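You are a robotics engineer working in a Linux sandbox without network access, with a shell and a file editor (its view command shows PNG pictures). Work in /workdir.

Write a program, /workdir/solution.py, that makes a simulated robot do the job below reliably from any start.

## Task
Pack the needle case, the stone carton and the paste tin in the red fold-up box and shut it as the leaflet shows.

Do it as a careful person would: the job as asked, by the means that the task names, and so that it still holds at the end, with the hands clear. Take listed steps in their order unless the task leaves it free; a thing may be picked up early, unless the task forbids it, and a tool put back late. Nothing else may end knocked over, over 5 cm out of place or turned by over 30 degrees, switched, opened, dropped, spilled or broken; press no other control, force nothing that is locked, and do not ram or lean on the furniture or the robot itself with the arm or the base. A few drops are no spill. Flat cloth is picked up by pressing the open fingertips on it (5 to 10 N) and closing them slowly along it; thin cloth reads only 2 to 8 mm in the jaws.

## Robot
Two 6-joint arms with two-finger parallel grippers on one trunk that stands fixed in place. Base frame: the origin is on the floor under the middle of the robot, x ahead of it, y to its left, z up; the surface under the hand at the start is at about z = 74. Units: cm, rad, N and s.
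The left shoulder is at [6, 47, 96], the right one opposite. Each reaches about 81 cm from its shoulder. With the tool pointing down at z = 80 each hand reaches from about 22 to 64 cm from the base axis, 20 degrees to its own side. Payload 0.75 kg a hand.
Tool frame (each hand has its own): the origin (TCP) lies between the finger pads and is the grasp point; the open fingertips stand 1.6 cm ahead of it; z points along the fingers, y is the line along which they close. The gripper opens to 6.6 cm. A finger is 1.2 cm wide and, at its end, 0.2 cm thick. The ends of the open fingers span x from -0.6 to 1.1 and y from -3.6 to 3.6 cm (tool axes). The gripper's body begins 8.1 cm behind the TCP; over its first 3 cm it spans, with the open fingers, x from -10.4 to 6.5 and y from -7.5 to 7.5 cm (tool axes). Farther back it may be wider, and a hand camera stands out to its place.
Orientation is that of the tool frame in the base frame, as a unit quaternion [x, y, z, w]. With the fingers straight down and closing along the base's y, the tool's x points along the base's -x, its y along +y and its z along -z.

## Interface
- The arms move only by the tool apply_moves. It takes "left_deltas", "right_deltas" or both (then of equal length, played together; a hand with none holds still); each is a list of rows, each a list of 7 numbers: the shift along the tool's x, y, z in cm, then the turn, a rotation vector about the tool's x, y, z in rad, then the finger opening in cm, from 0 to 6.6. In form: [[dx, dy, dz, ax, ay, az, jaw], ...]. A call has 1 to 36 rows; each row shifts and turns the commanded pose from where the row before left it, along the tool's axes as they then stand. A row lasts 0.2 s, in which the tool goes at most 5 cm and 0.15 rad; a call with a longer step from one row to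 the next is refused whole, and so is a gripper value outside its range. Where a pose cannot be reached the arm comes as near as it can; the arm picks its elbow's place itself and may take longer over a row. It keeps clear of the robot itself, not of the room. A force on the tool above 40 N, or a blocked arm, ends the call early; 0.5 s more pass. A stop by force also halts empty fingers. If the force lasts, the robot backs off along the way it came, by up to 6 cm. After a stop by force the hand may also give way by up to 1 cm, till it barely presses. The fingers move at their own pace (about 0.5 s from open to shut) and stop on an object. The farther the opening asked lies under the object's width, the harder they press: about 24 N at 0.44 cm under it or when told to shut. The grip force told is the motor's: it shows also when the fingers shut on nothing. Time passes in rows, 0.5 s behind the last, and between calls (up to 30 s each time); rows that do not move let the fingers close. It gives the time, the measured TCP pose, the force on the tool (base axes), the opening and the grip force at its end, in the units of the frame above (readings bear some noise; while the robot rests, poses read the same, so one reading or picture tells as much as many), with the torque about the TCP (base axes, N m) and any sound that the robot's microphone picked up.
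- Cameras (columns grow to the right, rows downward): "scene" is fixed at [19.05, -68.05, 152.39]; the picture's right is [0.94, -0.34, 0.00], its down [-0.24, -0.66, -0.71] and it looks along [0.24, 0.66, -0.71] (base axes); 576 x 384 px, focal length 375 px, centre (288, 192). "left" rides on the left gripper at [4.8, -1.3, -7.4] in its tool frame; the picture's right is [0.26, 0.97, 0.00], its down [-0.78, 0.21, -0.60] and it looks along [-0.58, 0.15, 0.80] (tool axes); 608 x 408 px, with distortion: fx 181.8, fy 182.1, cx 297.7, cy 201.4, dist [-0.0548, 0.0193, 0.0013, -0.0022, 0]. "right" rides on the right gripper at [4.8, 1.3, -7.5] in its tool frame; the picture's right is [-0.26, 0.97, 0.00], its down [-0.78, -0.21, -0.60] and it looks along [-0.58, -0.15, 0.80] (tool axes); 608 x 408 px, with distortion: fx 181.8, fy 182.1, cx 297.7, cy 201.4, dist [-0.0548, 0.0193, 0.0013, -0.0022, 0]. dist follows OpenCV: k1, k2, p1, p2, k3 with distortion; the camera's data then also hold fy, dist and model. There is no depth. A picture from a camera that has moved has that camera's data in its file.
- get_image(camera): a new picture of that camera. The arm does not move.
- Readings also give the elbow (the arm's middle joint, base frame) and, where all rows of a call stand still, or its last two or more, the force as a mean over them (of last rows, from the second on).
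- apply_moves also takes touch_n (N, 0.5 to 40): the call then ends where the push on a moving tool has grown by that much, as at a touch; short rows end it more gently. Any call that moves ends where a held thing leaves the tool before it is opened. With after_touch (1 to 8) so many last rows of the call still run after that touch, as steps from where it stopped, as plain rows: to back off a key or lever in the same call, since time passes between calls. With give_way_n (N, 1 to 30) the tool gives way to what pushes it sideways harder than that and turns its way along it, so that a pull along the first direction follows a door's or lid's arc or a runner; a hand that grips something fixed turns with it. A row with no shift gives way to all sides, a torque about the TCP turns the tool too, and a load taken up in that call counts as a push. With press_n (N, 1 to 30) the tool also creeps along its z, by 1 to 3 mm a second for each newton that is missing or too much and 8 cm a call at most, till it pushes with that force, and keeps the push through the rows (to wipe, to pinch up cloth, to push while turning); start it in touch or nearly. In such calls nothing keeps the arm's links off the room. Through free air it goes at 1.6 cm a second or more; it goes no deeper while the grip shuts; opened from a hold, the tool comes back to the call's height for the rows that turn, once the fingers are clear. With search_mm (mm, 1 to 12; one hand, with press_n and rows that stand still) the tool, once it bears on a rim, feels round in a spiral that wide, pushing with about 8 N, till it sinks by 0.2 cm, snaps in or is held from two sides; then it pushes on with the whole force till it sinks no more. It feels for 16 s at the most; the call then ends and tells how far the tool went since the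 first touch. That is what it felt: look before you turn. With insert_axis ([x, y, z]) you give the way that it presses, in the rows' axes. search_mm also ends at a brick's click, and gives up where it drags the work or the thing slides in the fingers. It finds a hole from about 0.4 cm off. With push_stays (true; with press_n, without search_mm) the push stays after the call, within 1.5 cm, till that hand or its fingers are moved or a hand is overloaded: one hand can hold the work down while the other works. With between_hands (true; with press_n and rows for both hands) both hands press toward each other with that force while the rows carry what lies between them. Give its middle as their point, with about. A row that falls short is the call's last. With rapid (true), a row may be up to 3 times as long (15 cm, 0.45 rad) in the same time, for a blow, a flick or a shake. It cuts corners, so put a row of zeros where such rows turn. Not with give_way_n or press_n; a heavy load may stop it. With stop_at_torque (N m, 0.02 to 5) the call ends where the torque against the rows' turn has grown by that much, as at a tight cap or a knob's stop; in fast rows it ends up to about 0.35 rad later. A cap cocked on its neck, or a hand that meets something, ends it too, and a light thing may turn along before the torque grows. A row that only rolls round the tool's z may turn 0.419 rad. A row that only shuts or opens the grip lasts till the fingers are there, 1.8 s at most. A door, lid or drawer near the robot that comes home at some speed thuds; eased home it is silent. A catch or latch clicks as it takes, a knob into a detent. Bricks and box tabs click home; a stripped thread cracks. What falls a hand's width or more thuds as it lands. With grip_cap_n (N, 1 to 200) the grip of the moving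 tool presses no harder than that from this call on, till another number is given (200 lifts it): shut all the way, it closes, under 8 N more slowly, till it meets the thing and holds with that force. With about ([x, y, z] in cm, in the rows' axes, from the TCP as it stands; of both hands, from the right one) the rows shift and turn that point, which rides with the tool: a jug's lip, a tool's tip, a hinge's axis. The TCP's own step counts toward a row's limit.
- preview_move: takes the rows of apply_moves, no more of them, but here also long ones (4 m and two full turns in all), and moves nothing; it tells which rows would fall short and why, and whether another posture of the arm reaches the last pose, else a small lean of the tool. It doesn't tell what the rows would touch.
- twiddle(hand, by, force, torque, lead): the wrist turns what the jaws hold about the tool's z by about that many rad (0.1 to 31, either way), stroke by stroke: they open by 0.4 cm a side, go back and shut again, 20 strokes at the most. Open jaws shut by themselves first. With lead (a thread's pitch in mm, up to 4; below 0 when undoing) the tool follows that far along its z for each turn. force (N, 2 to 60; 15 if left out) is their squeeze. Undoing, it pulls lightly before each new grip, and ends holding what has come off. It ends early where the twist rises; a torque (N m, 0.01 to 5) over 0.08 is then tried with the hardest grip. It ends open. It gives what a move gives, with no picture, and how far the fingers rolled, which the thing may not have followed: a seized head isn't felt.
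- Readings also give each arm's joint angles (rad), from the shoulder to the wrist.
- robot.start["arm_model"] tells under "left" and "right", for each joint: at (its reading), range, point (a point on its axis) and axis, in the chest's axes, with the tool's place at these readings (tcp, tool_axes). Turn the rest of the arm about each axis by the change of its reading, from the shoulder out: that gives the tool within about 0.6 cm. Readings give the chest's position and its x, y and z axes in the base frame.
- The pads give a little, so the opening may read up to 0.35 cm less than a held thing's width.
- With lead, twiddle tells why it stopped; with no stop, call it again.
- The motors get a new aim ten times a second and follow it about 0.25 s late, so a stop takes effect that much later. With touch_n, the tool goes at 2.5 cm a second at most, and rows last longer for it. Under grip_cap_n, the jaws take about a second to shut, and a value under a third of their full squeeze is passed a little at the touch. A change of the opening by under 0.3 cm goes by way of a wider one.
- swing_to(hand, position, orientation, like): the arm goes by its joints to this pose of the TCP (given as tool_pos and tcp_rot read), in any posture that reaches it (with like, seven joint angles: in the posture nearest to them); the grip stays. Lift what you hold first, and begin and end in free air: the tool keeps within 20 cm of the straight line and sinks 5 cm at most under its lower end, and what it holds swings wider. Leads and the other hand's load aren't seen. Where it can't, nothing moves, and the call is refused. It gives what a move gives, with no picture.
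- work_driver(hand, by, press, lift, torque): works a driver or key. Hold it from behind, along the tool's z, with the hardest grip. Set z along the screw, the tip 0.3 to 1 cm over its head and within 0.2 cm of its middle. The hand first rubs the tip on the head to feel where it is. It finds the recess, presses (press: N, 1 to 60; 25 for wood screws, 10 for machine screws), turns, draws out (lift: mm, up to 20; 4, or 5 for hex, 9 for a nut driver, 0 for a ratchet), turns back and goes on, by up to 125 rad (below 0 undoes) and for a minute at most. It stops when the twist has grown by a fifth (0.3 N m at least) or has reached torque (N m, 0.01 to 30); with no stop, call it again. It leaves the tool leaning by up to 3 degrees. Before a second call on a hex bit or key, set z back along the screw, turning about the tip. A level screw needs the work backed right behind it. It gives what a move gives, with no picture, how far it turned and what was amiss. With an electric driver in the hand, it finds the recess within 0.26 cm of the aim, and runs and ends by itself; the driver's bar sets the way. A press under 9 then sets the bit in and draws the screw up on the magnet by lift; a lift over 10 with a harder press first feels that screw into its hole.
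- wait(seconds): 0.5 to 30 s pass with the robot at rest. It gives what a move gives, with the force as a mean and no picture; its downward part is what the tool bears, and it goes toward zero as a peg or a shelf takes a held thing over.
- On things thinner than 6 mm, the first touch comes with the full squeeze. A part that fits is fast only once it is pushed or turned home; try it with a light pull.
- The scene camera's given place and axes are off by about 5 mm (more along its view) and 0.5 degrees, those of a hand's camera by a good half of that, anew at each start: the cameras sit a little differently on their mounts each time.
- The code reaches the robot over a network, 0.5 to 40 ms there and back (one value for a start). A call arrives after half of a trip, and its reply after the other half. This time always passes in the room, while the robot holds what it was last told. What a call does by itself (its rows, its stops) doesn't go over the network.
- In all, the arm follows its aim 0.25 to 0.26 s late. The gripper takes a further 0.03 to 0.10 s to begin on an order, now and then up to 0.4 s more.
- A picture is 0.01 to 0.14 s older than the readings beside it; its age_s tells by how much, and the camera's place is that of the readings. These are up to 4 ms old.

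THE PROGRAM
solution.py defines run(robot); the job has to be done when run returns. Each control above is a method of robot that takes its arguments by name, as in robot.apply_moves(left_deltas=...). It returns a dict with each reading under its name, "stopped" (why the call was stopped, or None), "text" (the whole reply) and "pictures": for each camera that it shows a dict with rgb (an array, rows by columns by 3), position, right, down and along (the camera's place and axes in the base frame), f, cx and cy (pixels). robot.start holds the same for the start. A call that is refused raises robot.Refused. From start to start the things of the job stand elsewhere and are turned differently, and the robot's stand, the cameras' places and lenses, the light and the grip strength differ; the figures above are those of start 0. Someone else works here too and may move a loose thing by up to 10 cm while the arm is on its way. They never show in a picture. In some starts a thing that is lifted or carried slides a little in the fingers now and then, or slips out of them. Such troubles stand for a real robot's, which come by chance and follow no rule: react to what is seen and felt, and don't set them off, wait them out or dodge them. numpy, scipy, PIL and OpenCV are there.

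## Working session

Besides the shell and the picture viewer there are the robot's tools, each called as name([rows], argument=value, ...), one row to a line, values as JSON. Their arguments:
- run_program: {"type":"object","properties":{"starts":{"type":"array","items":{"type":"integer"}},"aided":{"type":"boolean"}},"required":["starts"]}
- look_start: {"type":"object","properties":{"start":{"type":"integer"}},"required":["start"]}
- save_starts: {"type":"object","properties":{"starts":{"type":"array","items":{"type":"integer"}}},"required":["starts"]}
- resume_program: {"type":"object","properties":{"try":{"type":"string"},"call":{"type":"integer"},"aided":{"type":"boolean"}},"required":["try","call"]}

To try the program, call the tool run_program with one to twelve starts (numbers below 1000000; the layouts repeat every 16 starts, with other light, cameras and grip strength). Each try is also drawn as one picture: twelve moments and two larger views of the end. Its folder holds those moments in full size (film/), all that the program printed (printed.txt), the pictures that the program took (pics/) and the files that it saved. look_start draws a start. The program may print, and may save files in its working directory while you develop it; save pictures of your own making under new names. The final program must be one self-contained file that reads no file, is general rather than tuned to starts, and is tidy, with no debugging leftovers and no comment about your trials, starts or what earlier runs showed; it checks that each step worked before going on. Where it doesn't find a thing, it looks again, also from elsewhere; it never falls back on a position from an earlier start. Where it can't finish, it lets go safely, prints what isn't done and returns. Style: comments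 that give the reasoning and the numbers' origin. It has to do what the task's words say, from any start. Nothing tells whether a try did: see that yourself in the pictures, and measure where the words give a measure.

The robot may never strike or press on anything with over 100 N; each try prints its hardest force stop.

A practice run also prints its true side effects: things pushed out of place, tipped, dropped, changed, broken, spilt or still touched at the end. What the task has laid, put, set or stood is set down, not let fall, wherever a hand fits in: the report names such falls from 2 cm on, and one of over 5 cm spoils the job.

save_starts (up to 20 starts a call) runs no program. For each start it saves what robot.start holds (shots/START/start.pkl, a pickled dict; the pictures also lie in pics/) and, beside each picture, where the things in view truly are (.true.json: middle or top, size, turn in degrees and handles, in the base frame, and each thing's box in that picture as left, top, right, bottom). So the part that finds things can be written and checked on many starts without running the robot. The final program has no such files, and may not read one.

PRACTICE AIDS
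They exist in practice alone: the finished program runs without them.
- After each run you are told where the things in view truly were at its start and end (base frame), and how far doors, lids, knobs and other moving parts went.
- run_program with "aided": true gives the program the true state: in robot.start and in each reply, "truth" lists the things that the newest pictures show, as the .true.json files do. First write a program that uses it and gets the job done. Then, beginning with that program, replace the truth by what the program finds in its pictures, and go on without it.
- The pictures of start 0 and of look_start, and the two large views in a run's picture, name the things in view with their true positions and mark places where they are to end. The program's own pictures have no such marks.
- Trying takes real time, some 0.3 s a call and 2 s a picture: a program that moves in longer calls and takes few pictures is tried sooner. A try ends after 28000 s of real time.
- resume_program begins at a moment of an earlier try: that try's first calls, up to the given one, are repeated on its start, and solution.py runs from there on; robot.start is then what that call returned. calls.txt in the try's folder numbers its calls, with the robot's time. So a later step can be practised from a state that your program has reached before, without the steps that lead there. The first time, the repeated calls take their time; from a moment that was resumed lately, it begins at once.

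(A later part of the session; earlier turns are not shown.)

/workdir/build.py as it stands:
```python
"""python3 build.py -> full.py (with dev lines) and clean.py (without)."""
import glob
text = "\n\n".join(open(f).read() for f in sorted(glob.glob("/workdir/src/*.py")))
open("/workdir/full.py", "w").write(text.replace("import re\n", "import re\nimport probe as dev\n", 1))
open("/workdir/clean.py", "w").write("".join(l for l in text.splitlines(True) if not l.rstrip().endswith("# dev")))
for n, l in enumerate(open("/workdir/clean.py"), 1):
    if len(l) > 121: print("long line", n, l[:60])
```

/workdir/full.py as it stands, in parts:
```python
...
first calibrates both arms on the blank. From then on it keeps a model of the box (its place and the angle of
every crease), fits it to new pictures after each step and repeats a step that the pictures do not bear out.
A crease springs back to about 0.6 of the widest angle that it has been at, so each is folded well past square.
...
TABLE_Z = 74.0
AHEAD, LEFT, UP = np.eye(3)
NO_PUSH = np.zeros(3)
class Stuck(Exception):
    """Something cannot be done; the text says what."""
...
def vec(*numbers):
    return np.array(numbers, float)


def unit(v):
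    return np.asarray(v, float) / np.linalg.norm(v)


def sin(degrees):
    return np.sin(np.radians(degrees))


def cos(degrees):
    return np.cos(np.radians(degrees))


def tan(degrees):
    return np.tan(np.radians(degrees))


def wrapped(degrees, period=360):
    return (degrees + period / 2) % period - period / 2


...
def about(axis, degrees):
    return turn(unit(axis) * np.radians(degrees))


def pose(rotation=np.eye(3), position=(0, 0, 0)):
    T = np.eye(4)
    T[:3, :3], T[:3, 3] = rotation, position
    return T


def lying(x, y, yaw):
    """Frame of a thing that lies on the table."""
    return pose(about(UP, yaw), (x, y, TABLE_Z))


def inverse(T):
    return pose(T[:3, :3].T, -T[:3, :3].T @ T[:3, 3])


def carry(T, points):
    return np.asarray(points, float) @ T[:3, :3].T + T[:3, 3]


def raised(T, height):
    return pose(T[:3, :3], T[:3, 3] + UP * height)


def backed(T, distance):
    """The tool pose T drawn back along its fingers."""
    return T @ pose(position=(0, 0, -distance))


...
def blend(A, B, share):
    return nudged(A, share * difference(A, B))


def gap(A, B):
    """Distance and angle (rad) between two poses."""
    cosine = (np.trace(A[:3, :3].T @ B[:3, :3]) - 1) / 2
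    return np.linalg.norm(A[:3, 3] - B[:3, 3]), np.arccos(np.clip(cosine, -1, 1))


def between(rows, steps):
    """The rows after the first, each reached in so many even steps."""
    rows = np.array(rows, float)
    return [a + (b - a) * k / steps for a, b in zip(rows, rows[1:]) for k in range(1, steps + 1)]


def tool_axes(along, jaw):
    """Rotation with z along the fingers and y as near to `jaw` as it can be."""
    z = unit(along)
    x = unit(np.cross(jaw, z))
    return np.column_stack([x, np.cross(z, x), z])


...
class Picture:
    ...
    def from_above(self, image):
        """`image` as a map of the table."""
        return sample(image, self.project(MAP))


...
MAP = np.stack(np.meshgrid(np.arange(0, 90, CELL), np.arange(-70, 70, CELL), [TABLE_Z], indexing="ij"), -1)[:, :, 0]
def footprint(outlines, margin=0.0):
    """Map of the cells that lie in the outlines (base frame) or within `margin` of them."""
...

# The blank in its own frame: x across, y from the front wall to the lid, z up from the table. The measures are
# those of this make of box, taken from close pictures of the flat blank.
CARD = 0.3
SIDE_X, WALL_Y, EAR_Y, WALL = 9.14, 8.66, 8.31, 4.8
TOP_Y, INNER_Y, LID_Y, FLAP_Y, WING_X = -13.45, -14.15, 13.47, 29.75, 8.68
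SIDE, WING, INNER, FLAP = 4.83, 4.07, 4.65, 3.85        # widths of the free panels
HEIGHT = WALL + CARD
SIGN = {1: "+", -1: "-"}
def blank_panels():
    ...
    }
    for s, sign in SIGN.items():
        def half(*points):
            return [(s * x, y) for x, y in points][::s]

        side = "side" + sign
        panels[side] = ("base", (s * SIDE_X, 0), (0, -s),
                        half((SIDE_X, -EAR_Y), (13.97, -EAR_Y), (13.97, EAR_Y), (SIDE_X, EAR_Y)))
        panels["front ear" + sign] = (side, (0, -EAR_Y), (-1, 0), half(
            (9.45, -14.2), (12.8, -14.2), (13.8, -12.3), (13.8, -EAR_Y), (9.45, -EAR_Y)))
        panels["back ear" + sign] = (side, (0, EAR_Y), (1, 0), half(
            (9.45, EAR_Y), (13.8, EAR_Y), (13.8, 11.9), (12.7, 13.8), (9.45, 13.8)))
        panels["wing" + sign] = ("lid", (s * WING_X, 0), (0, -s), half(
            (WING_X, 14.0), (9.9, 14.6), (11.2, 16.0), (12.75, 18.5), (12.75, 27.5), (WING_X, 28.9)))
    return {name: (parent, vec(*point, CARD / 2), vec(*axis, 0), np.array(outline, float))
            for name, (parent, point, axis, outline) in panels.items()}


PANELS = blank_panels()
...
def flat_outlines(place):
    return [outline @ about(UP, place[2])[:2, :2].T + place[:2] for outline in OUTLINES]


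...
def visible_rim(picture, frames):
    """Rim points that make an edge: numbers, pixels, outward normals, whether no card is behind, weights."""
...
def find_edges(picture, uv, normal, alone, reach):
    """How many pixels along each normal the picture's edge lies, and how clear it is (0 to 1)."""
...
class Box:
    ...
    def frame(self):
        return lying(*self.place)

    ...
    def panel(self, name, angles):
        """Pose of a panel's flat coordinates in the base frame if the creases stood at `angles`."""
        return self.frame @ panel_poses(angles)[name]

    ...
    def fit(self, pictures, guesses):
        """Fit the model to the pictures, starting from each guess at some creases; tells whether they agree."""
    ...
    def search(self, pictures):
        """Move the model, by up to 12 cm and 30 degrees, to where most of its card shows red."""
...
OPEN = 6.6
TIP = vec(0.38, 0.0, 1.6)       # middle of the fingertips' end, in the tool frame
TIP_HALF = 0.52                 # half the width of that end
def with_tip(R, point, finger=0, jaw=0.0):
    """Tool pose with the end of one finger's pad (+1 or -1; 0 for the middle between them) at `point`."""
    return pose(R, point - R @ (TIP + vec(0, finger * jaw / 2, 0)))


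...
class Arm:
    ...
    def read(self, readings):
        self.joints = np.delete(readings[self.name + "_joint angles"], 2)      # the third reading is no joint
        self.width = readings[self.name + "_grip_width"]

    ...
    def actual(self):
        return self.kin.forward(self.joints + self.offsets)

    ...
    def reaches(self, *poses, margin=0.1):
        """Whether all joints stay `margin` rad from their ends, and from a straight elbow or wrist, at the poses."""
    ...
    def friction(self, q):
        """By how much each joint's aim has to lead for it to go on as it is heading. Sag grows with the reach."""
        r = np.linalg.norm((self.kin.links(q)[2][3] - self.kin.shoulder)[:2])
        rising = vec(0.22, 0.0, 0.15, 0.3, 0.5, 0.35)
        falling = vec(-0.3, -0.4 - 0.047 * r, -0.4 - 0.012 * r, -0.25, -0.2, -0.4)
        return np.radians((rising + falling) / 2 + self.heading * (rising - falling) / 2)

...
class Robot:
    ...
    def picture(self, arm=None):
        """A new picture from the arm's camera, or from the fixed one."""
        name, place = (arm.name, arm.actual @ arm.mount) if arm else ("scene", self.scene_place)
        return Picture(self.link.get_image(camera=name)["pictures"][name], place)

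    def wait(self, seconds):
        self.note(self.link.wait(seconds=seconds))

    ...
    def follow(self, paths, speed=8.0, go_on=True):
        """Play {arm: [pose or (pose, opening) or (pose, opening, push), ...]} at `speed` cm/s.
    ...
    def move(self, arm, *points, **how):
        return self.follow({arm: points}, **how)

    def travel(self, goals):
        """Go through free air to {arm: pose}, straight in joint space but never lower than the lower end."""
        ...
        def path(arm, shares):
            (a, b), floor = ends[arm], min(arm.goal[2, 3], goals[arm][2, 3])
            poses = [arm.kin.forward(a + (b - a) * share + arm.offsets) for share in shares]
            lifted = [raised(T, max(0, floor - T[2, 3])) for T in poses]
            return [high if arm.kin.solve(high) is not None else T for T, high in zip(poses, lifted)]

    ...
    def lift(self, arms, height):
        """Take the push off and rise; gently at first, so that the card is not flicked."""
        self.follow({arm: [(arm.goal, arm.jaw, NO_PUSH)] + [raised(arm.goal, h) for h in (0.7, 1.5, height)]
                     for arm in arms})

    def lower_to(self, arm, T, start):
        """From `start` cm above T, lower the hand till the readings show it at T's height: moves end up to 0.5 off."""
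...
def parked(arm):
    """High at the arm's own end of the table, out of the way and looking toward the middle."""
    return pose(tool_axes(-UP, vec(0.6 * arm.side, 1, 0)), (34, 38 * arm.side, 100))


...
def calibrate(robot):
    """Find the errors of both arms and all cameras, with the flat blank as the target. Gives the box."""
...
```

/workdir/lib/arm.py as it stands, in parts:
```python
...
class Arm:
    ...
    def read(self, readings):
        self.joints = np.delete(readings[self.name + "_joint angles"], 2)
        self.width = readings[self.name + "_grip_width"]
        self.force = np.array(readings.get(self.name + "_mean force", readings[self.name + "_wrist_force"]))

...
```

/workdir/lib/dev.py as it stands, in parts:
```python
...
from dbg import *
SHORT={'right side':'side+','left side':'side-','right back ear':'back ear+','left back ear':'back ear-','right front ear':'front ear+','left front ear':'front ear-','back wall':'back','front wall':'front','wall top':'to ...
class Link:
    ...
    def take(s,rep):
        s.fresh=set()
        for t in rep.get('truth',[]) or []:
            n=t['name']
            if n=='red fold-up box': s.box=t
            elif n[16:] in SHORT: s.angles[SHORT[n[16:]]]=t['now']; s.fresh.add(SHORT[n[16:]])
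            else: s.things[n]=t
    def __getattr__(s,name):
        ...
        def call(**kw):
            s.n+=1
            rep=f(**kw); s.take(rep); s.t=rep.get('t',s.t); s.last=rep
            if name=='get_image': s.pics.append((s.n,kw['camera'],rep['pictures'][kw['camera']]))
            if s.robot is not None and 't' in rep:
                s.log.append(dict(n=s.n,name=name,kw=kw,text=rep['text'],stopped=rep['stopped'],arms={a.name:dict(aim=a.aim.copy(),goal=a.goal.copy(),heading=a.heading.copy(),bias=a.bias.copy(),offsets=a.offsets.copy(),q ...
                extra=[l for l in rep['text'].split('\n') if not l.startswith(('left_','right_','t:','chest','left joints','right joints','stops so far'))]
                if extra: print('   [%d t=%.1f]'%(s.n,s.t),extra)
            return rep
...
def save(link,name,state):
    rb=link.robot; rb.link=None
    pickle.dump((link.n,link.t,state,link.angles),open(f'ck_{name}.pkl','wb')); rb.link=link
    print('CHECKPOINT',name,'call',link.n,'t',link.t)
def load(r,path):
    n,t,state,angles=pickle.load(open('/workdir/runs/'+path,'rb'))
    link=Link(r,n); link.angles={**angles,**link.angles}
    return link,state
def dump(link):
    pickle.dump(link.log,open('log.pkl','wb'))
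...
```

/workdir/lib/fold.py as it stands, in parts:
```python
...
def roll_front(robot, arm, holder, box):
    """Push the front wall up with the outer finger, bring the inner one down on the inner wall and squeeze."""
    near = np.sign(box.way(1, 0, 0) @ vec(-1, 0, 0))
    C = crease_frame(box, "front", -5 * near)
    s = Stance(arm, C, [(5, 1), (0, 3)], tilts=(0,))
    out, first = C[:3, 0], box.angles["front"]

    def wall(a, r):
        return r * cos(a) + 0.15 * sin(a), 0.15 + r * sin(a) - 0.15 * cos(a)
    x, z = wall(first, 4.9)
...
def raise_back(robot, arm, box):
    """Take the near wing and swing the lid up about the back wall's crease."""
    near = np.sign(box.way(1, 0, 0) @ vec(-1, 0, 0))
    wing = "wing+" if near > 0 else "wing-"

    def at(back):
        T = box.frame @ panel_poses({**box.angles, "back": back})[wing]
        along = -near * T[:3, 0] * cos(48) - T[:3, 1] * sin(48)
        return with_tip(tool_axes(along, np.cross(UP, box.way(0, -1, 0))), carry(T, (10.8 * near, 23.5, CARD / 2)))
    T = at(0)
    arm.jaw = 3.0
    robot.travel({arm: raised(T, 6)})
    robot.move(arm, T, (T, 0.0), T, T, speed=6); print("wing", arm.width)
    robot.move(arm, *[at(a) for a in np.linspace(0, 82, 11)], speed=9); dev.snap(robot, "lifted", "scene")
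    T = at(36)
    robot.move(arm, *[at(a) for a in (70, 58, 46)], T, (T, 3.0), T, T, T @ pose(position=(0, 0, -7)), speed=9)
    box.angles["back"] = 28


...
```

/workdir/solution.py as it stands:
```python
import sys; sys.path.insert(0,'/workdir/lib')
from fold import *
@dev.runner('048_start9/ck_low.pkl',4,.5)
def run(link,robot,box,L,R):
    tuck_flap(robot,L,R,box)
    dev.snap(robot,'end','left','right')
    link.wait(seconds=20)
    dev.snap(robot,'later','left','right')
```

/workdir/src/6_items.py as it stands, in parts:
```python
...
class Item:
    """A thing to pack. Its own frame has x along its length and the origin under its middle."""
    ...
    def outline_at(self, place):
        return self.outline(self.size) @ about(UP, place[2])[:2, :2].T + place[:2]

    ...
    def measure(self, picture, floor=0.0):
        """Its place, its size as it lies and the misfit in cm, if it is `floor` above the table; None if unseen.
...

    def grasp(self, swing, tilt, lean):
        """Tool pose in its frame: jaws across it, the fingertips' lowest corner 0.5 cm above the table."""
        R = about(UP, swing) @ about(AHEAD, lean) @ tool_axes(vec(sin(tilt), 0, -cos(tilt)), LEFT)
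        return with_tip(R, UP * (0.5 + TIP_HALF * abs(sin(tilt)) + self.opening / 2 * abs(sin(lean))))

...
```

View /workdir/v/a.png

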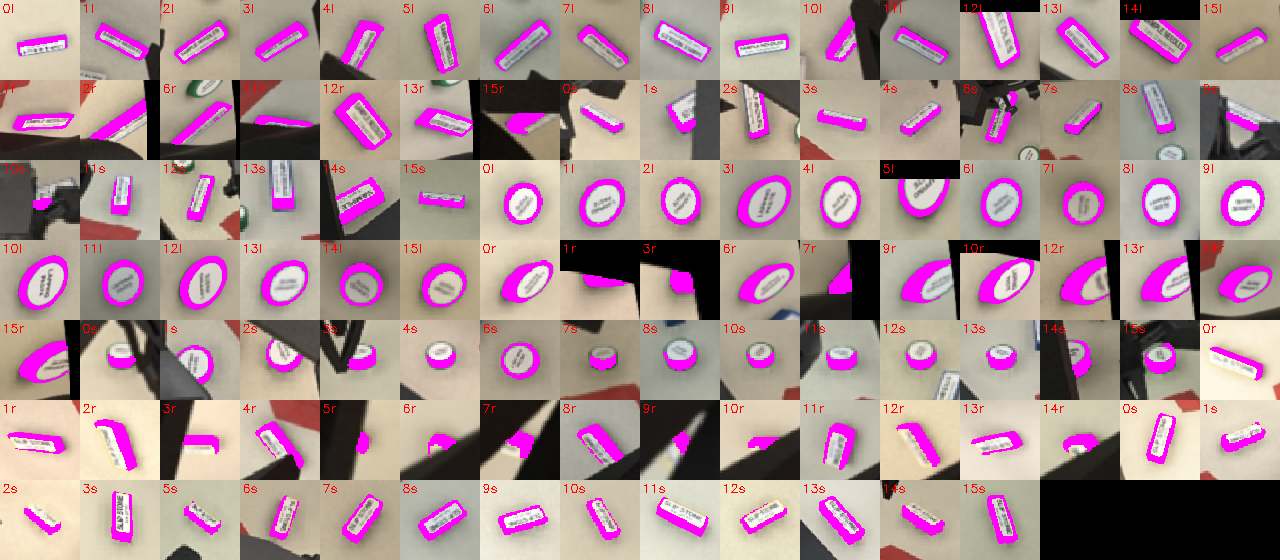

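```bash
cd /workdir/src && python3 - <<'E'
s=open('6_items.py').read()
a=s.index('    def grasp(self'); 
s=s[:a]+'''    def see(self, pictures):
        """Take its place from the picture that it fits best; gives the misfit, infinite if none shows it."""
        fits = [fit for fit in map(self.measure, pictures) if fit]
        if not fits:
            return np.inf
        self.place, self.size, misfit = min(fits, key=lambda fit: fit[2])
        dev.item(self, misfit)  # dev
        return misfit

    def apart(self, a, b):
        """How far its ends move from the place a to the place b."""
        swing = 0 if self.round else abs(wrapped(a[2] - b[2], 180))
        return np.linalg.norm(a[:2] - b[:2]) + self.size[0] / 2 * sin(swing)

    @property
    def opening(self):
        return min(OPEN, self.size[1] + 1.8)

    def grasp(self, tilt, lean=0):
        """Tool pose in its frame: jaws across it, the fingertips' lowest corner 0.5 cm above the table."""
        R = about(AHEAD, lean) @ tool_axes(vec(sin(tilt), 0, -cos(tilt)), LEFT)
        return with_tip(R, UP * (0.5 + TIP_HALF * abs(sin(tilt)) + self.opening / 2 * abs(sin(lean))))


def find_item(robot, item, pictures=()):
    """Find it in the given pictures, else look again from one pair of places after another."""
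    best = (item.see(pictures), item.place, item.size)
    for x, y in ((34, 38), (46, 44), (28, 48), (46, 22), (28, 22)):
        if best[0] < 0.8:
            break
        robot.travel({arm: pose(parked(arm)[:3, :3], (x, y * arm.side, 100)) for arm in robot.arms})
        misfit = item.see([robot.picture(camera) for camera in (*robot.arms, None)])
        best = min(best, (misfit, item.place, item.size), key=lambda entry: entry[0])
    if best[0] == np.inf:
        raise Stuck(f"no camera shows the {item.name}")
    _, item.place, item.size = best


OVER_THINGS, OVER_WALLS = 2.6, 6.0      # heights at which a thing is carried: the others are 2 high, the walls 5.1


def carrying_way(item, box, start, end, grasp):
    """Tool poses that carry it from one place to another, low except near the box's walls."""
    steps = int(max(np.linalg.norm(end[:2] - start[:2]) / 1.5, abs(end[2] - start[2]) / 10)) + 1
    places = [start] + between([start, end], steps)
    corners = [np.abs((item.outline_at(p) - box.at(0, 10)[:2]) @ box.frame[:2, :2]) for p in places]
    near = [box.angles["side+"] > 30 and (c.min(axis=0) < (13, 23)).all() for c in corners]
    return [raised(lying(*p) @ grasp, OVER_WALLS if any(near[max(k - 1, 0):k + 2]) else OVER_THINGS)
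            for k, p in enumerate(places)]


def plan_grasp(robot, box, item, others, target):
    """The most upright grasp with which one arm gets it to `target`: arm, start, end, tilt and lean; or None."""
    choices = []
    for arm in robot.arms:
        for swing in range(0, 360, 30 if item.round else 180):
            start = item.place + vec(0, 0, swing)
            fingers = carry(lying(*start), [(0, s * (item.opening / 2 + 0.5), 0) for s in (1, -1)])[:, :2]
            room = min(-cv2.pointPolygonTest(other.outline_at(other.place).astype(np.float32), tuple(finger), True)
                       for other in others for finger in fingers)
            cost = (20 * max(0, 1.5 - room) + 2 * gap(arm.goal, lying(*start) @ item.grasp(0))[1]
                    + np.linalg.norm(start[:2] - arm.kin.shoulder[:2]))
            for half_turns in (0, 1, -1):
                roll = wrapped(target[2] - start[2], 180) + 180 * half_turns
                # Tilted by more than 12 degrees the wrong way, the bracket behind the gripper would meet the walls.
                choices += [(cost + 0.02 * abs(roll) + 0.5 * abs(tilt) + 1.5 * abs(lean),
                             arm, start, vec(*target[:2], start[2] + roll), tilt, lean)
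                            for tilt in (0, 10, -10, 19, 28) for lean in (0, 7, -7, 14, -14)]
    for _, arm, start, end, tilt, lean in sorted(choices, key=lambda choice: choice[0]):
        T = lying(*start) @ item.grasp(tilt, lean)
        if (arm.reaches(T, raised(T, 10), lying(*end) @ item.grasp(tilt, lean))
                and arm.reaches(*carrying_way(item, box, start, end, item.grasp(tilt, lean)))):
            return arm, start, end, tilt, lean
    return None


def rise(robot, arm, height):
    if arm.goal[2, 3] < TABLE_Z + height:
        robot.move(arm, raised(arm.goal, TABLE_Z + height - arm.goal[2, 3]), speed=12)


def move_item(robot, box, item, others, target):
    """Pick it up, set it down at `target` (x, y, yaw) and see where it has come to lie."""
    # It may be moved while the hand is on its way, so the hand goes down only once it is seen to have stayed.
    height, arm = 10, None
    for _ in range(8):
        if arm and height == 10:
            rise(robot, arm, 12)
        plan = plan_grasp(robot, box, item, others, target)
        if not plan:
            raise Stuck(f"no hand reaches the {item.name}")
        arm, start, end, tilt, lean = plan
        arm.jaw, goals = OPEN, {arm: raised(lying(*start) @ item.grasp(tilt, lean), height)}
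        robot.travel({**goals, robot.other(arm): parked(robot.other(arm))})
        misfit = item.see([robot.picture(arm)])
        if misfit == np.inf:
            rise(robot, arm, 12)
            find_item(robot, item)
        shift = item.apart(item.place, start) + misfit
        if height < 10 and shift < 1.2:
            break
        height = 3.5 if shift < 3 else 10
    else:
        raise Stuck(f"the {item.name} does not show clearly enough to be grasped")
    start = vec(*item.place[:2], start[2] + (0 if item.round else wrapped(item.place[2] - start[2], 180)))
    T = lying(*start) @ item.grasp(tilt, lean)
    robot.move(arm, (raised(T, 2), item.opening), T, (T, 0.0), T, T, speed=6)

    def check_hold():
        # The pads give by up to 0.35 cm.
        if not -0.7 < arm.width - item.size[1] < 0.5:
            raise Stuck(f"the {item.name} is not in the jaws")

    check_hold()
    # Between the pads it rights itself to the hand's lean, so the lean is taken out on the way.
    grasp = raised(item.grasp(tilt), arm.actual[2, 3] - (lying(*start) @ item.grasp(tilt))[2, 3])
    way, upright = (carrying_way(item, box, start, end, g) for g in (item.grasp(tilt, lean), grasp))
    way = [blend(A, B, k / (len(way) - 1)) for k, (A, B) in enumerate(zip(way, upright))]
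    robot.move(arm, raised(T, 0.8), *way, speed=10, go_on=False)
    check_hold()
    # It may have slid in the fingers.
    height = way[-1][2, 3] - (lying(*end) @ grasp)[2, 3]
    sag = arm.actual[2, 3] - way[-1][2, 3]
    held = item.measure(robot.picture(arm), height + sag)
    dev.say("   held", held, end, sag)  # dev
    if held and held[2] < 0.4 and item.apart(held[0], end) < 3:
        yaw = end[2] + (0 if item.round else wrapped(held[0][2] - end[2], 180))
        grasp = inverse(raised(lying(*held[0][:2], yaw), height + sag)) @ arm.actual
    T = raised(lying(*end) @ grasp, CARD * (height > OVER_THINGS + 1))
    robot.move(arm, raised(T, height - CARD), raised(T, 0.2), speed=6, go_on=False)
    robot.lower_to(arm, T, 0.2)
    T = arm.goal
    robot.move(arm, (T, min(OPEN, item.size[1] + 0.9)), T, T, raised(T, 3), raised(T, 6), (raised(T, 9), OPEN))
    if item.see([robot.picture(arm)]) > 1:
        find_item(robot, item)
'''
open('6_items.py','w').write(s)
E
cat > 7_folds.py <<'E'
# ---------------------------------------------------------------------------------------------------- working card
# Angles, forces and waiting times here were found by trial on this card. Waiting at the widest angle lets a crease
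# set, so that it springs back less.

class Stance:
    """A hand at the crease frame C: jaws across the crease, camera toward the shoulder.

    The hand is tilted along the crease by the first of `tilts` with which it reaches all `spots` (x, z).
    """

    def __init__(self, arm, C, spots=(), lean=6, tilts=(0,)):
        self.arm, self.C, self.out, self.lean = arm, C, C[:3, 0], lean
        self.outer = 1 if np.cross(self.out, -UP) @ (arm.kin.shoulder - C[:3, 3]) > 0 else -1
        self.away = np.sign(C[:3, 1] @ (C[:3, 3] - arm.kin.shoulder))
        for self.tilt in tilts:
            if arm.reaches(*(self.at(*spot) for spot in spots)):
                break

    def at(self, x, z, lean=None, jaw=OPEN, finger=1):
        """Pose with the lowest corner of the outer (or inner, -1) finger's pad at (x, z), the hand leaning outward."""
        R = tool_axes(vec(0, self.away * sin(self.tilt), -cos(self.tilt)), AHEAD * self.outer)
        R = self.C[:3, :3] @ about(LEFT, self.lean if lean is None else lean) @ R
        return with_tip(R, carry(self.C, (x, 0, z)) + UP * TIP_HALF * abs(R[2, 0]), self.outer * finger, jaw)

    def tip(self):
        """Where that corner of the outer finger is by the readings, in the frame C."""
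        T = inverse(self.C) @ self.arm.actual
        return carry(T, TIP + vec(0, self.outer * self.arm.width / 2, 0)) - UP * TIP_HALF * abs(T[2, 0])

    def radial(self, angle):
        return self.out * cos(angle) + UP * sin(angle)


def lean_at(point):
    """How far the hand may lean out over an edge: close to the robot's platform it has to stand upright."""
    return float(np.interp(point[0], [23.2, 24.6], [0, 6]))


def pressing_pose(arm, point, tilt):
    """Shut fingers on flat card, the hand tilted back toward its own end of the table and clear of the platform."""
    away = -LEFT * arm.side
    R = about(LEFT, np.interp(point[0], [23, 26.5], [14, 0])) @ tool_axes(away * tan(tilt) - UP, np.cross(UP, away))
    return with_tip(R, point + UP * (CARD + TIP_HALF * sin(tilt)))


def least_tilt(arm, points, tilt):
    """The least tilt, from the given one on, with which the hand presses at all the points and rises from them."""
    while tilt < 42 and not arm.reaches(*(raised(pressing_pose(arm, p, tilt), h) for p in points for h in (0, 12))):
        tilt += 4
    return tilt


def press(robot, poses, force, against=NO_PUSH):
    """Press down at {arm: pose}; `against` is a sideways force that meets what the other hand will do."""
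    for arm in poses:
        arm.jaw = 0.0
    robot.travel({arm: raised(T, 9) for arm, T in poses.items()})
    robot.follow({arm: [raised(T, 1), raised(T, 0.55), raised(T, 0.15), (raised(T, 0.15), 0.0, -UP * force),
                        (raised(T, 0.15), 0.0, against - UP * force)] for arm, T in poses.items()})


def hold_down(robot, arm, point, force=20, against=NO_PUSH, tilt=32):
    """Pin the card to the table. The tilt leaves room for the other hand."""
    press(robot, {arm: pressing_pose(arm, point, least_tilt(arm, [point], tilt))}, force, against)


def drag(robot, box, shift, hands):
    """Slide the box by (x, y, yaw) with a fingertip at each of {arm: y}; the pads grip better than the table."""
    paths = {}
    for arm, y in hands.items():
        points = [carry(lying(*box.place + share * shift), (0, y, 0)) for share in np.linspace(0, 1, 11)]
        tilt, way = least_tilt(arm, points[::5], 10), points[-1] - points[0]
        push = 5 * way / max(np.linalg.norm(way), 1.5) - 14 * UP
        paths[arm] = [(raised(pressing_pose(arm, point, tilt), 0.15), 0.0, push) for point in points]
    press(robot, {arm: raised(path[0][0], -0.15) for arm, path in paths.items()}, 14)
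    robot.follow(paths, speed=5)
    box.place = box.place + shift
    robot.lift(hands, 10)


def heave(robot, arm, C, reach, angle, push=(12, 12, 9), tilts=(16, 24, 32, 40)):
    """Swing flat card about the line C by its edge, `reach` away.

    No finger gets under card that lies flat. But a pad that pushes on the edge, against the hand that holds the
    card down, carries it up by friction. `push` is that force at 0, 20 and 45 degrees.
    """
    spots = [(reach + 1, 0), (reach + 1, 7), (reach * cos(angle), reach * sin(angle) + 3)]
    s = Stance(arm, C, spots, lean_at(carry(C, (reach, 0, 0))), tilts)
    arm.jaw, beside = OPEN, s.at(reach + 0.8, 0.1)
    robot.travel({arm: raised(beside, 8)})
    robot.move(arm, raised(beside, 2), raised(beside, 1.4), raised(beside, 0.9))
    robot.lower_to(arm, beside, 0.9)
    dev.tip(s, "low")  # dev
    # The jaws move more finely than the arm, so they bring the pad to the edge.
    jaw = float(np.clip(OPEN - 2 * (s.tip()[0] - reach + 0.3), 3.6, 5.6))
    robot.move(arm, *[(arm.goal, opening) for opening in np.linspace(OPEN, jaw, 4)[1:]])
    dev.tip(s, "edge")  # dev

    def at(a):
        return s.at(reach * cos(a), reach * sin(a), jaw=jaw)

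    robot.move(arm, (at(0), jaw, -4 * s.out - 6 * UP), (at(0), jaw, -push[0] * s.out - 3 * UP), speed=3)
    dev.tip(s, "down")  # dev
    arc = [(at(a), jaw, min(1.5, a / 8) * s.radial(a + 90) - np.interp(a, [0, 20, 45], push) * s.radial(a))
           for a in np.linspace(0, angle, 13)]
    robot.move(arm, *arc, speed=6)
    robot.wait(3)
    dev.tip(s, "top", snap=True)  # dev
    T = at(0.45 * angle)
    robot.move(arm, *[(A, jaw, force / 2) for A, _, force in arc[-2:5:-1]], (T, jaw, NO_PUSH), (T, OPEN), raised(T, 3))


def sweep(robot, arm, C, width, first, final, force):
    """Fold a panel that already stands `first` degrees off the table over to `final`, and press it there."""
    def corner(a):
        return width * cos(a) + CARD / 2 * sin(a), width * sin(a) + CARD / 2 * (1 - cos(a))

    x, z = corner(first)
    spots = [(width + 1, 0), (0, width), (width * cos(final), 2)]
    s = Stance(arm, C, spots, lean_at(carry(C, (x, 0, 0))), (30, 38))
    depth = min(z - 0.15, 1.2)      # how far down the pad reaches past the edge
    arm.jaw = OPEN
    robot.travel({arm: s.at(x + 0.8, 8)})
    robot.move(arm, s.at(x + 0.8, z - depth + 1.3))
    T = s.at(x, z - depth)
    robot.move(arm, s.at(x + 0.7, z - depth), T, (T, OPEN, -5.4 * s.out), speed=3)
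    dev.tip(s, "edge")  # dev
    way = []
    for a in np.linspace(first, final, 22)[1:]:
        # Up to square the edge rides on the pad, held by friction; beyond it the fingertip bears on the panel.
        d, (x, z) = np.interp(a, [45, 85], [depth, 1.2]), corner(a)
        x, z = (x - d * sin(s.lean), z - d) if a < 85 else (x - d * cos(a), z - d * sin(a))
        push = 5 * s.radial(a + 90) - np.interp(a, [30, 70], [7.2, 0]) * s.radial(a)
        push *= np.interp(a, [first, first + 12, 120, 150], [0.7, 1, 1, force / 5])
        jaw = float(np.interp(a, [50, 100], [OPEN, 3.2]))       # keeps the inner finger off the other hand
        way.append((s.at(x, z, jaw=jaw), jaw, push))
    robot.move(arm, *way, speed=5)
    robot.wait(10)
    dev.tip(s, "over", snap=True)  # dev
    robot.move(arm, *[(T, jaw, NO_PUSH) for T, jaw, _ in way[:9:-2]], (s.at(2.5, 7), OPEN), s.at(2.5, 9))


def twist_ear(robot, arm, box, name, final, seconds):
    """Straddle an ear from above and twist it in about its upright crease."""
    s, end, side = (1 if name.endswith("+") else -1), (-1 if name.startswith("front") else 1), "side" + name[-1]

    def at(angle, tilt, sense):
        T = box.panel(name, {side: 90, name: angle})
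        edge, inward = carry(T, (13.8 * s, end * (EAR_Y + 3.3), CARD / 2)), T[:3, 2]
        # Tilt toward the shoulder gains reach, but across the ear it would bend the side wall at first.
        home = unit((arm.kin.shoulder - edge) * [1, 1, 0])
        home -= inward * max(home @ inward, -np.interp(angle, [40, 80], [0, 0.7]))
        R = tool_axes(-s * T[:3, 0] - home * tan(tilt), sense * inward)
        return with_tip(R, edge + R[:, 2] * 1.5)

    # Of the two ways round, the one with the long bracket pointing away from the other hand is tried first.
    senses = sorted((1, -1), key=lambda sense: at(70, 0, sense)[:3, 0] @ box.way(0, end))
    choices = [(tilt, sense) for tilt in (0, 8, 14, 20, 26) for sense in senses]
    how = next((how for how in choices if arm.reaches(
        raised(at(0, *how), 4), *(at(a, *how) for a in np.linspace(-20, final, 16)))), None)
    if not how:
        raise Stuck(f"the {arm.name} hand does not reach the {name[:-1]}")
    arm.jaw = 3.0
    robot.travel({arm: raised(at(box.angles[name], *how), 5)})
    look(robot, box, [arm], {side: box.angles[side], name: box.angles[name]})
    first, rest = box.angles[name], 0.56 * final
    T = at(first, *how)
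    # The jaws stay wider than the card, so that it can slide in them.
    way = [(at(a, *how), 0.45 if a < 45 else 0.85) for a in np.linspace(first, final, 15)]
    robot.move(arm, raised(T, 3), T, (T, 0.45), T, *way, speed=7)
    robot.wait(seconds)
    dev.snap(name, arm)  # dev
    T = at(rest, *how)
    robot.move(arm, *[at(a, *how) for a in np.linspace(final, rest, 6)], (T, 2.5), raised(T, 5))
    box.angles[name] = rest


def squeeze_ear(robot, arm, box, name):
    """With one finger outside the side wall, push the ear on with the other and press it to the wall."""
    s, end, side = (1 if name.endswith("+") else -1), (-1 if name.startswith("front") else 1), "side" + name[-1]
    wall, away = box.panel(side, {side: 90}), box.way(0, -end)
    R = tool_axes(away * tan(16) - s * wall[:3, 0], np.cross(UP, away))

    def at(y, jaw, clear=CARD / 2, up=0.0):
        return raised(with_tip(R, carry(wall, (11.5 * s, end * (EAR_Y + y), jaw / 2 - clear))), up), jaw

    arm.jaw = 5.3
    robot.travel({arm: at(5, 5.3, 1.4, 5)[0]})
    robot.move(arm, at(5, 5.3, 1.4), at(-3, 5.3, 1.4), *[at(-3, jaw) for jaw in np.linspace(4, 2, 4)], speed=7)
    robot.wait(8)
    dev.snap(name, arm)  # dev
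    robot.move(arm, at(-3, 4.0), at(-3, 5.3, 1.4), at(1, 5.3, 1.4), at(1, 5.3, 1.4, 5.5))
    box.angles[name] = 92


def nudge_side(robot, arm, box, name):
    """Push a side wall that has sagged a little past square."""
    s = Stance(arm, box.crease(name, -5), [(3, 3.5), (2.2, 9)], 0, (0, 10, 20, 30))
    above, beside, pushed = (s.at(x, z, jaw=4.5) for x, z in ((2.2, 9), (2.2, 3.6), (-0.1, 3.6)))
    arm.jaw = 4.5
    robot.travel({arm: above})
    robot.move(arm, beside, pushed, pushed, pushed, beside, above, speed=7)
    box.angles[name] = 85


class Hem:
    """A hand that holds the free end of a row of panels. A shape gives the angles of the row's creases."""
    DEPTH = 2.0     # how far the fingers reach in over the edge

    def __init__(self, arm, box, row, width):
        self.arm, self.box, self.row, self.width = arm, box, row, width
        self.stance = Stance(arm, box.crease(row[0]))

    def at(self, shape, jaw=None, back=0.0):
        """Pose and opening with the edge on the outer finger's pad."""
        _, crease, axis, _ = PANELS[self.row[-1]]
        T = inverse(self.stance.C) @ self.box.panel(self.row[-1], dict(zip(self.row, shape)))
        x, _, z = carry(T, crease * [1, 1, 0] + np.cross(UP, axis) * self.width)
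        # Near the table the hand cannot lie as flat as the card, and the jaws stay open by what that takes.
        slope = max(np.interp(z, [2, 10], [45, 25]), sum(shape))
        if jaw is None:
            jaw = CARD + self.DEPTH * tan(slope - sum(shape)) if slope > sum(shape) + 3 else 0.0
        x, z = x - self.DEPTH * cos(slope), max(z - self.DEPTH * sin(slope), 0.2)
        return self.stance.at(x + back, z, 90 - slope, max(jaw, CARD)), jaw

    def way(self, *shapes, push=NO_PUSH):
        shapes = between(shapes, 8)
        return [(*self.at(shape), push * (k + 1) / len(shapes)) for k, shape in enumerate(shapes)]

    def release(self, robot, shape):
        T, _ = self.at(shape)
        robot.move(self.arm, (T, 0.0, NO_PUSH), (T, 3.5), T, backed(T, 4))
        self.box.angles.update(zip(self.row, shape))


def curl_front(robot, arm, holder, box):
    """Scoop up the inner wall's raised edge and break all three creases of the front in."""
    hem = Hem(arm, box, ("front", "top", "inner"), INNER)
    now = [box.angles[name] for name in hem.row]
    T, arm.jaw = hem.at(now, 3.2, 2.8)
    robot.travel({arm: raised(T, 6)})
    robot.move(arm, raised(T, 1), speed=6)
    robot.move(arm, T, hem.at(now, 3.2), hem.at(now, 2.3), hem.at(now), speed=3)
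    dev.snap("taken", arm)  # dev
    # Pulled taut, the row bends at the front wall's foot; rolled toward the hand, it bends at the two outer creases.
    gripped, pulled, eased, curled, rest = (3, 23, 23), (50, 18, 18), (22, 25, 25), (20, 30, 92), (26, 15, 55)
    robot.move(arm, *hem.way(now, gripped), *hem.way(gripped, pulled, push=5 * hem.stance.radial(140)), speed=5)
    robot.wait(3)
    dev.snap("pulled", arm)  # dev
    robot.move(arm, *hem.way(pulled, eased), speed=5)
    robot.lift([holder], 9)
    robot.travel({holder: parked(holder)})
    robot.move(arm, *hem.way(eased, curled), speed=7)
    robot.wait(8)
    dev.snap("curled", arm)  # dev
    robot.move(arm, *hem.way(curled, rest), speed=7)
    hem.release(robot, rest)


def roll_front(robot, arm, holder, box, near):
    """Push the front wall up with the outer finger, bring the inner one down on the inner wall and squeeze."""
    s, first = Stance(arm, box.crease("front", -5 * near)), box.angles["front"]

    def on_wall(a, r):
        return r * cos(a) + CARD / 2 * sin(a), r * sin(a) + CARD / 2 * (1 - cos(a))

    x, z = on_wall(first, 4.9)
    arm.jaw = OPEN
    robot.travel({arm: s.at(x + 2.5, z + 7, 25)})
    robot.move(arm, s.at(x + 1.5, 0.8, 30), speed=6)
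    way = []
    for a, lean in zip(np.linspace(first, 88, 12), np.linspace(30, 60, 12)):
        x, z = on_wall(a, 4.9)
        x, z = (x - 1.2 * sin(lean), z - 1.2 * cos(lean)) if a + lean < 90 else on_wall(a, 3.8)
        way.append((s.at(x, max(z, 0.5), lean), OPEN, 4 * s.radial(a + 90)))
    robot.move(arm, *way, speed=5)
    dev.tip(s, "up", snap=True)  # dev
    # The hand rights itself about the outer fingertip, and the inner finger folds the inner wall over the ears.
    robot.move(arm, *[(s.at(0.25, z, lean, jaw), jaw, -3 * s.out - down * UP) for lean, jaw, z, down in (
        (56, 5.8, 4, 0), (52, 5.2, 4, 0), (47, 4.7, 4, 0), (42, 4.3, 4, 0), (33, 4.1, 4, 0), (25, 3.9, 3.9, 2),
        (12, 3.7, 3.6, 8), (3, 3.6, 3.4, 14))], speed=4)
    dev.tip(s, "over", snap=True)  # dev
    # Squeezing wedges the hand up, so it presses down and shuts only as far as it has got down.
    for _ in range(20):
        z = s.tip()[2]
        jaw = max(1.0, min(arm.width - 0.8, np.interp(z, [1.8, 2.6, 3.3], [1, 2, 3])))
        T = s.at(0.2, max(z - 0.2, 1.6), 0, arm.width)
        robot.move(arm, (T, jaw, -np.interp(z, [1.6, 2.3], [2, 16]) * UP), *[T] * 5, speed=4, go_on=False)
        dev.tip(s, "squeeze")  # dev
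        if arm.width < 1.5:
            break
    T = s.at(0.2, s.tip()[2], 0, 1.05)
    robot.move(arm, (T, 1.1, -2 * UP))
    dev.tip(s, "home", snap=True)  # dev
    # The tabs drop into their slots once the other hand presses the ridge flat while the jaws work the wall.
    robot.lift([holder], 7)
    R = about(LEFT, -15) @ pressing_pose(holder, box.at(0, 0), 25)[:3, :3]
    robot.clicked = False
    for inward in (0.35, 0.05, 0.65):
        middle = carry(inverse(box.frame) @ arm.actual, TIP)[1]
        B = pose(R, box.at(6 * near, middle + inward, 4.9) - R @ (TIP + AHEAD * TIP_HALF))
        robot.move(holder, raised(B, 2.5))
        robot.move(holder, raised(B, 0.8), B, (B, 0.0, -16 * UP), B, B, speed=4)
        for jaw in (0.0, 1.3, 0.0, 1.5):
            if not robot.clicked:
                robot.move(arm, (T, jaw), *[T] * 5)
                dev.tip(s, "jaw %g" % jaw, snap=True)  # dev
        if robot.clicked:
            robot.follow({arm: [(T, 1.5)] * 6, holder: [(B, 0.0, -22 * UP)] * 6})
            break
        robot.lift([holder], 2.5)
    robot.lift([holder], 6)
    robot.move(arm, (T, 3.0 if robot.clicked else OPEN, NO_PUSH), T, T, raised(T, 8))


def grip_front(robot, arm, box):
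    """Hold the box by its finished front wall, which is 1 cm thick."""
    T = Stance(arm, box.crease("front")).at(CARD / 2, 3.0, 0, 1.05)
    arm.jaw = 3.2
    robot.travel({arm: raised(T, 6)})
    robot.move(arm, T, (T, 0.6), T, T, (T, 0.6, -4 * UP))


def raise_back(robot, arm, box, near):
    """Take the near wing as a handle and swing the lid up about the back wall's crease."""
    wing = "wing" + SIGN[near]

    def at(back):
        T = box.panel(wing, {**box.angles, "back": back})
        R = tool_axes(-near * T[:3, 0] * cos(48) - T[:3, 1] * sin(48), np.cross(UP, box.way(0, -1)))
        return with_tip(R, carry(T, (10.8 * near, 23.5, CARD / 2)))

    first = box.angles["back"]
    T, arm.jaw = at(first), 3.0
    robot.travel({arm: raised(T, 6)})
    robot.move(arm, T, (T, 0.0), T, T, speed=6)
    dev.say("   wing", arm.width)  # dev
    robot.move(arm, *[at(a) for a in np.linspace(first, 82, 11)], speed=9)
    dev.snap("lifted", None)  # dev
    T = at(36)
    robot.move(arm, *[at(a) for a in (70, 58, 46)], T, (T, 3.0), T, T, backed(T, 7), speed=9)


def fold_flap(robot, arm, box):
    """Take the flap, which now stands free in the air, and curl it over."""
    hem = Hem(arm, box, ("back", "lid", "flap"), FLAP)
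    back, lid, flap = (box.angles[name] for name in hem.row)
    now, rest = (back - 2, lid, max(35 - back - lid, flap)), (30, 3, 66)
    T, arm.jaw = hem.at(now)[0], OPEN
    robot.travel({arm: backed(T, 6)})
    robot.move(arm, T, (T, 0.0), T, T, T)
    dev.say("   flap", arm.width)  # dev
    robot.move(arm, *hem.way(now, (20, 12, 30), (14, 8, 115)), speed=9)
    robot.wait(3)
    dev.snap("curled", arm)  # dev
    robot.move(arm, *hem.way((14, 8, 115), rest), speed=9)
    hem.release(robot, rest)


def shut_lid(robot, fore_arm, aft_arm, box):
    """One hand brings the lid over and holds the rear corner; the other steers the flap in behind the front wall."""
    fore, rear = Stance(fore_arm, box.crease("front")), Stance(aft_arm, box.crease("back"))

    def under_lid(back, lid, r, lean, jaw, off=0.3):
        """The inner finger on the lid's outside, r from its crease."""
        x = WALL * cos(back) + r * cos(back + lid) + off * sin(back + lid)
        z = WALL * sin(back) + r * sin(back + lid) - off * cos(back + lid) + CARD / 2
        return rear.at(x, z, lean, jaw, -1), jaw

    def on_lid(gape, lean, jaw, r=14.1):
        """The other hand's inner finger on top of the lid, which gapes by that angle."""
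        return fore.at(r * cos(gape) - 2 * WALL_Y, HEIGHT + r * sin(gape), lean, jaw, -1), jaw

    # A fingertip before the front wall keeps the box from sliding while the lid is pushed up from behind.
    fore_arm.jaw = aft_arm.jaw = 0.0
    back, lid = box.angles["back"], box.angles["lid"]
    T, _ = under_lid(back - 4, lid, 13.3, 68, 0.0, 1.0)
    robot.travel({fore_arm: fore.at(2.5, 9, 50, 0), aft_arm: backed(T, 8)})
    robot.follow({fore_arm: [fore.at(2.5, 3.5, 50, 0), fore.at(0.45, 3, 50, 0)], aft_arm: [backed(T, 4), T]})
    shapes = [(50, 10, 13, 68, 0), (62, 28, 11, 66, 1), (72, 38, 7.5, 65, 5.5), (80, 40, 5.8, 65, OPEN)]
    shapes = [(back, lid, 13.3, 68, 0)] + [shape for shape in shapes[:-1] if shape[0] > back] + shapes[-1:]
    robot.move(aft_arm, *[under_lid(*shape) for shape in between(shapes, 4)])
    dev.snap("raised", None)  # dev
    # With the outer fingertip on the back wall the hand tips forward, and the inner finger takes the lid down.
    robot.move(aft_arm, (rear.at(0.1, 3.8, 65), OPEN, -2.5 * rear.out), speed=4)
    robot.move(aft_arm, *[rear.at(0.1, 3.8, lean) for lean in np.linspace(60, 33, 6)], speed=5)
    dev.tip(rear, "low", snap=fore_arm)  # dev
    # The flap rests at about 65 degrees and would miss the box: the outer finger holds it in as the lid goes down.
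    robot.move(fore_arm, fore.at(5, 5, 50, 0), (fore.at(5, 14, 35, 0), 6.2), on_lid(44, 15, 6.2), speed=9)
    robot.move(fore_arm, on_lid(32, 15, 6.2), on_lid(25, 15, 6.2), on_lid(19, 16, 6.2), speed=5)
    dev.snap("at flap", fore_arm)  # dev
    shapes = [(19, 16, 6.2), (19, 20, 4.7), (19, 31, 3.4), (18, 45, 2.6)]
    robot.move(fore_arm, *[on_lid(*shape) for shape in between(shapes, 4)], speed=4)
    dev.snap("pushed", fore_arm)  # dev
    robot.move(fore_arm, on_lid(14, 45, 2.6), on_lid(10.5, 44, 2.6), speed=3)
    dev.snap("entered", fore_arm)  # dev
    robot.move(aft_arm, rear.at(0.15, 3.8, 24), (rear.at(0.15, 3.7, 14), OPEN, -3 * UP - 1.5 * rear.out), speed=5)
    # Nothing stops the lid when it is level, so it is pressed down by position.
    T = on_lid(0, 40, 0.0, 14.0)[0]
    robot.move(fore_arm, backed(fore_arm.goal, 3), on_lid(20, 40, 0.0, 13.5), raised(T, 1.5), raised(T, 0.3), speed=5)
    robot.lower_to(fore_arm, T, 0.3)
    dev.tip(fore, "shut", snap=True)  # dev
    T = aft_arm.goal
    robot.move(aft_arm, (T, OPEN, -5 * rear.out), T, T, (T, OPEN, NO_PUSH), backed(T, 2), backed(T, 10))
    robot.lift([fore_arm], 10)
E
cat > 8_job.py <<'E'
# ---------------------------------------------------------------------------------------------------- the job

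def look(robot, box, cameras, *guesses):
    """Update the model from new pictures; each guess is {crease: angle} for a state that the box may be in."""
    pictures = [robot.picture(camera) for camera in cameras]
    if box.fit(pictures, guesses):
        return
    if None not in cameras:
        pictures.append(robot.picture())
    believed = box.place
    box.search(pictures)
    if not box.fit(pictures, guesses):
        box.place = believed
        raise Stuck("the box does not look as it should")


def leaflet_foot(picture, box):
    """The x at which the leaflet meets the table, told by its nearest red drawing, which lies up to 4 cm beyond."""
    red = (picture.from_above(picture.red) > 0.5) & ~footprint(flat_outlines(box.place), 2) & (MAP[..., 0] > 50)
    red = cv2.morphologyEx(red.astype(np.uint8), cv2.MORPH_OPEN, np.ones((2, 2), np.uint8)) > 0
    return MAP[red][:, 0].min(initial=90) - 4


class Job:
    """The fore arm is the one at the front wall's end of the box, the aft arm the one at the lid's end."""
    # Where the box's origin is put along y (toward the fore arm), so that both arms reach what a stage needs.
    SIDES_Y, EARS_Y, CURL_Y, ROLL_Y, WINGS_Y = 7, 1, 9, 3, 9

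    def __init__(self, link):
        self.robot = Robot(link)
        # The slots keep the things 1.8 cm from the wings and leave room for the opening fingers, in this order.
        self.items = [Item("needle case", (12.5, 3.4, 1.9), "blue", (-4.3, 0.2, 90)),
                      Item("stone carton", (8.5, 3.0, 2.0), "yellow", (2.5, 3.3, 0)),
                      Item("paste tin", (5.4, 5.4, 2.0), "green", (2.4, -2.4, 90))]

    def stages(self):
        return [("find the box and the things", self.survey), ("make room", self.make_room),
                ("fold up the sides", self.sides), ("fold in the ears", self.ears),
                ("crease the front wall", self.crease_front), ("lock the front wall", self.lock_front),
                ("fold the lid's wings", self.wings), ("pack the things", self.pack),
                ("raise the back wall and fold the flap", self.back_and_flap), ("shut the lid", self.lid)]

    def until(self, done, action, *args):
        """Do something, up to four times, till the pictures bear it out."""
        for _ in range(4):
            try:
                action(*args)
            except Stuck as trouble:
                print("Trying again:", trouble)
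                self.let_go()
                self.look_afresh()
            if done():
                return
            dev.say("NOT DONE", action.__name__, args)  # dev
        raise Stuck("four attempts did not do it")

    def let_go(self):
        """Take all force off, open the jaws a little, draw back and park."""
        robot = self.robot
        for arm in robot.arms:
            T = arm.goal
            robot.move(arm, (T, arm.jaw, NO_PUSH), (T, min(OPEN, arm.width + 1.5)), T, T, backed(T, 2))
            rise(robot, arm, 14)
        robot.travel({arm: parked(arm) for arm in robot.arms})

    def look_afresh(self):
        """After a mishap any crease that has been worked on may stand elsewhere."""
        angles = self.box.angles
        look(self.robot, self.box, [*self.robot.arms, None], {n: a for n, a in angles.items() if abs(a) > 3})

    def inspect(self, ys, *guesses, height=12):
        """Look at the box with each hand of {arm: y} standing over that place on its middle line."""
        points = {arm: self.box.at(0, y) for arm, y in ys.items()}
        self.robot.travel({arm: raised(pressing_pose(arm, p, least_tilt(arm, [p], 14)), height)
                           for arm, p in points.items()})
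        look(self.robot, self.box, list(ys), *guesses)

    def work_place(self, y, edge=None, far=False):
        """Where the box should lie for a stage; with `edge`, for lifting its far or near edge, that far out.

        A finger beside the near edge needs the table under it (x = 25.7 or more is safe) and the gripper has to
        clear the platform (edge at 23.2 or more); beside the far edge it needs 1.8 cm before the leaflet.
        """
        x = min(38.3, self.foot - 13.6) if edge is None else min(26.5 + edge, self.foot - 1.8 - edge)
        if edge and not far:
            x = max(x, 23.2 + edge)
        return vec(x, y * self.fore.side, self.box.place[2] + wrapped(self.yaw - self.box.place[2]))

    def bring(self, place):
        """Slide the box to a place, unless it is there."""
        box, hands = self.box, {self.fore: 0, self.aft: 19}
        for slack in (1, 1, 1.3, 2):
            # Only across the table is the room scarce.
            if (np.abs(place - box.place) < slack * vec(0.5 if self.foot < 58 else 0.9, 1.5, 3)).all():
                return
            drag(self.robot, box, place - box.place, hands)
            look(self.robot, box, hands)
        raise Stuck("the box does not slide to where it is wanted")

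    def survey(self):
        robot = self.robot
        self.box = box = calibrate(robot)
        # The box is turned the shorter way round till it lies along the table; `near` is the sign of its near side.
        self.near = 1 if cos(box.place[2]) < 0 else -1
        self.yaw = 180 if self.near > 0 else 0
        self.fore, self.aft = robot.arms[::self.near]
        pictures = [robot.picture(camera) for camera in (None, *robot.arms)]
        self.foot = leaflet_foot(pictures[0], box)
        dev.say("   foot", self.foot)  # dev
        for item in self.items:
            find_item(robot, item, pictures)

    def needed_room(self):
        """Map of what the blank will slide over, and of the lane in which a hand scoops up the front wall."""
        stops = [self.box.place, self.work_place(self.SIDES_Y, SIDE_X + SIDE), self.work_place(self.EARS_Y),
                 self.work_place(self.CURL_Y)]
        outlines = [outline for place in [stops[0]] + between(stops, 8) for outline in flat_outlines(place)]
        return footprint(outlines + [carry(lying(*stops[-1]), [(-3, 0, 0), (3, 0, 0), (3, -28, 0), (-3, -28, 0)])], 2)

    def others(self, item):
        return [other for other in self.items if other is not item]

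    def set_aside(self, item):
        """Carry a thing to the nearest free place at an end of the table."""
        taken = self.needed_room() | footprint([other.outline_at(other.place) for other in self.others(item)], 2.5)
        places = [vec(x, y * np.sign(item.place[1]), yaw)
                  for x in range(30, 52, 2) for y in range(33, 48, 2) for yaw in (0, 90)]
        for place in sorted(places, key=lambda place: item.apart(place, item.place)):
            x, y = np.abs(item.outline_at(place)).T
            if (x.min() > 27 and y.max() < 50 and not (footprint([item.outline_at(place)], 1) & taken).any()
                    and plan_grasp(self.robot, self.box, item, self.others(item), place)):
                return move_item(self.robot, self.box, item, self.others(item), place)
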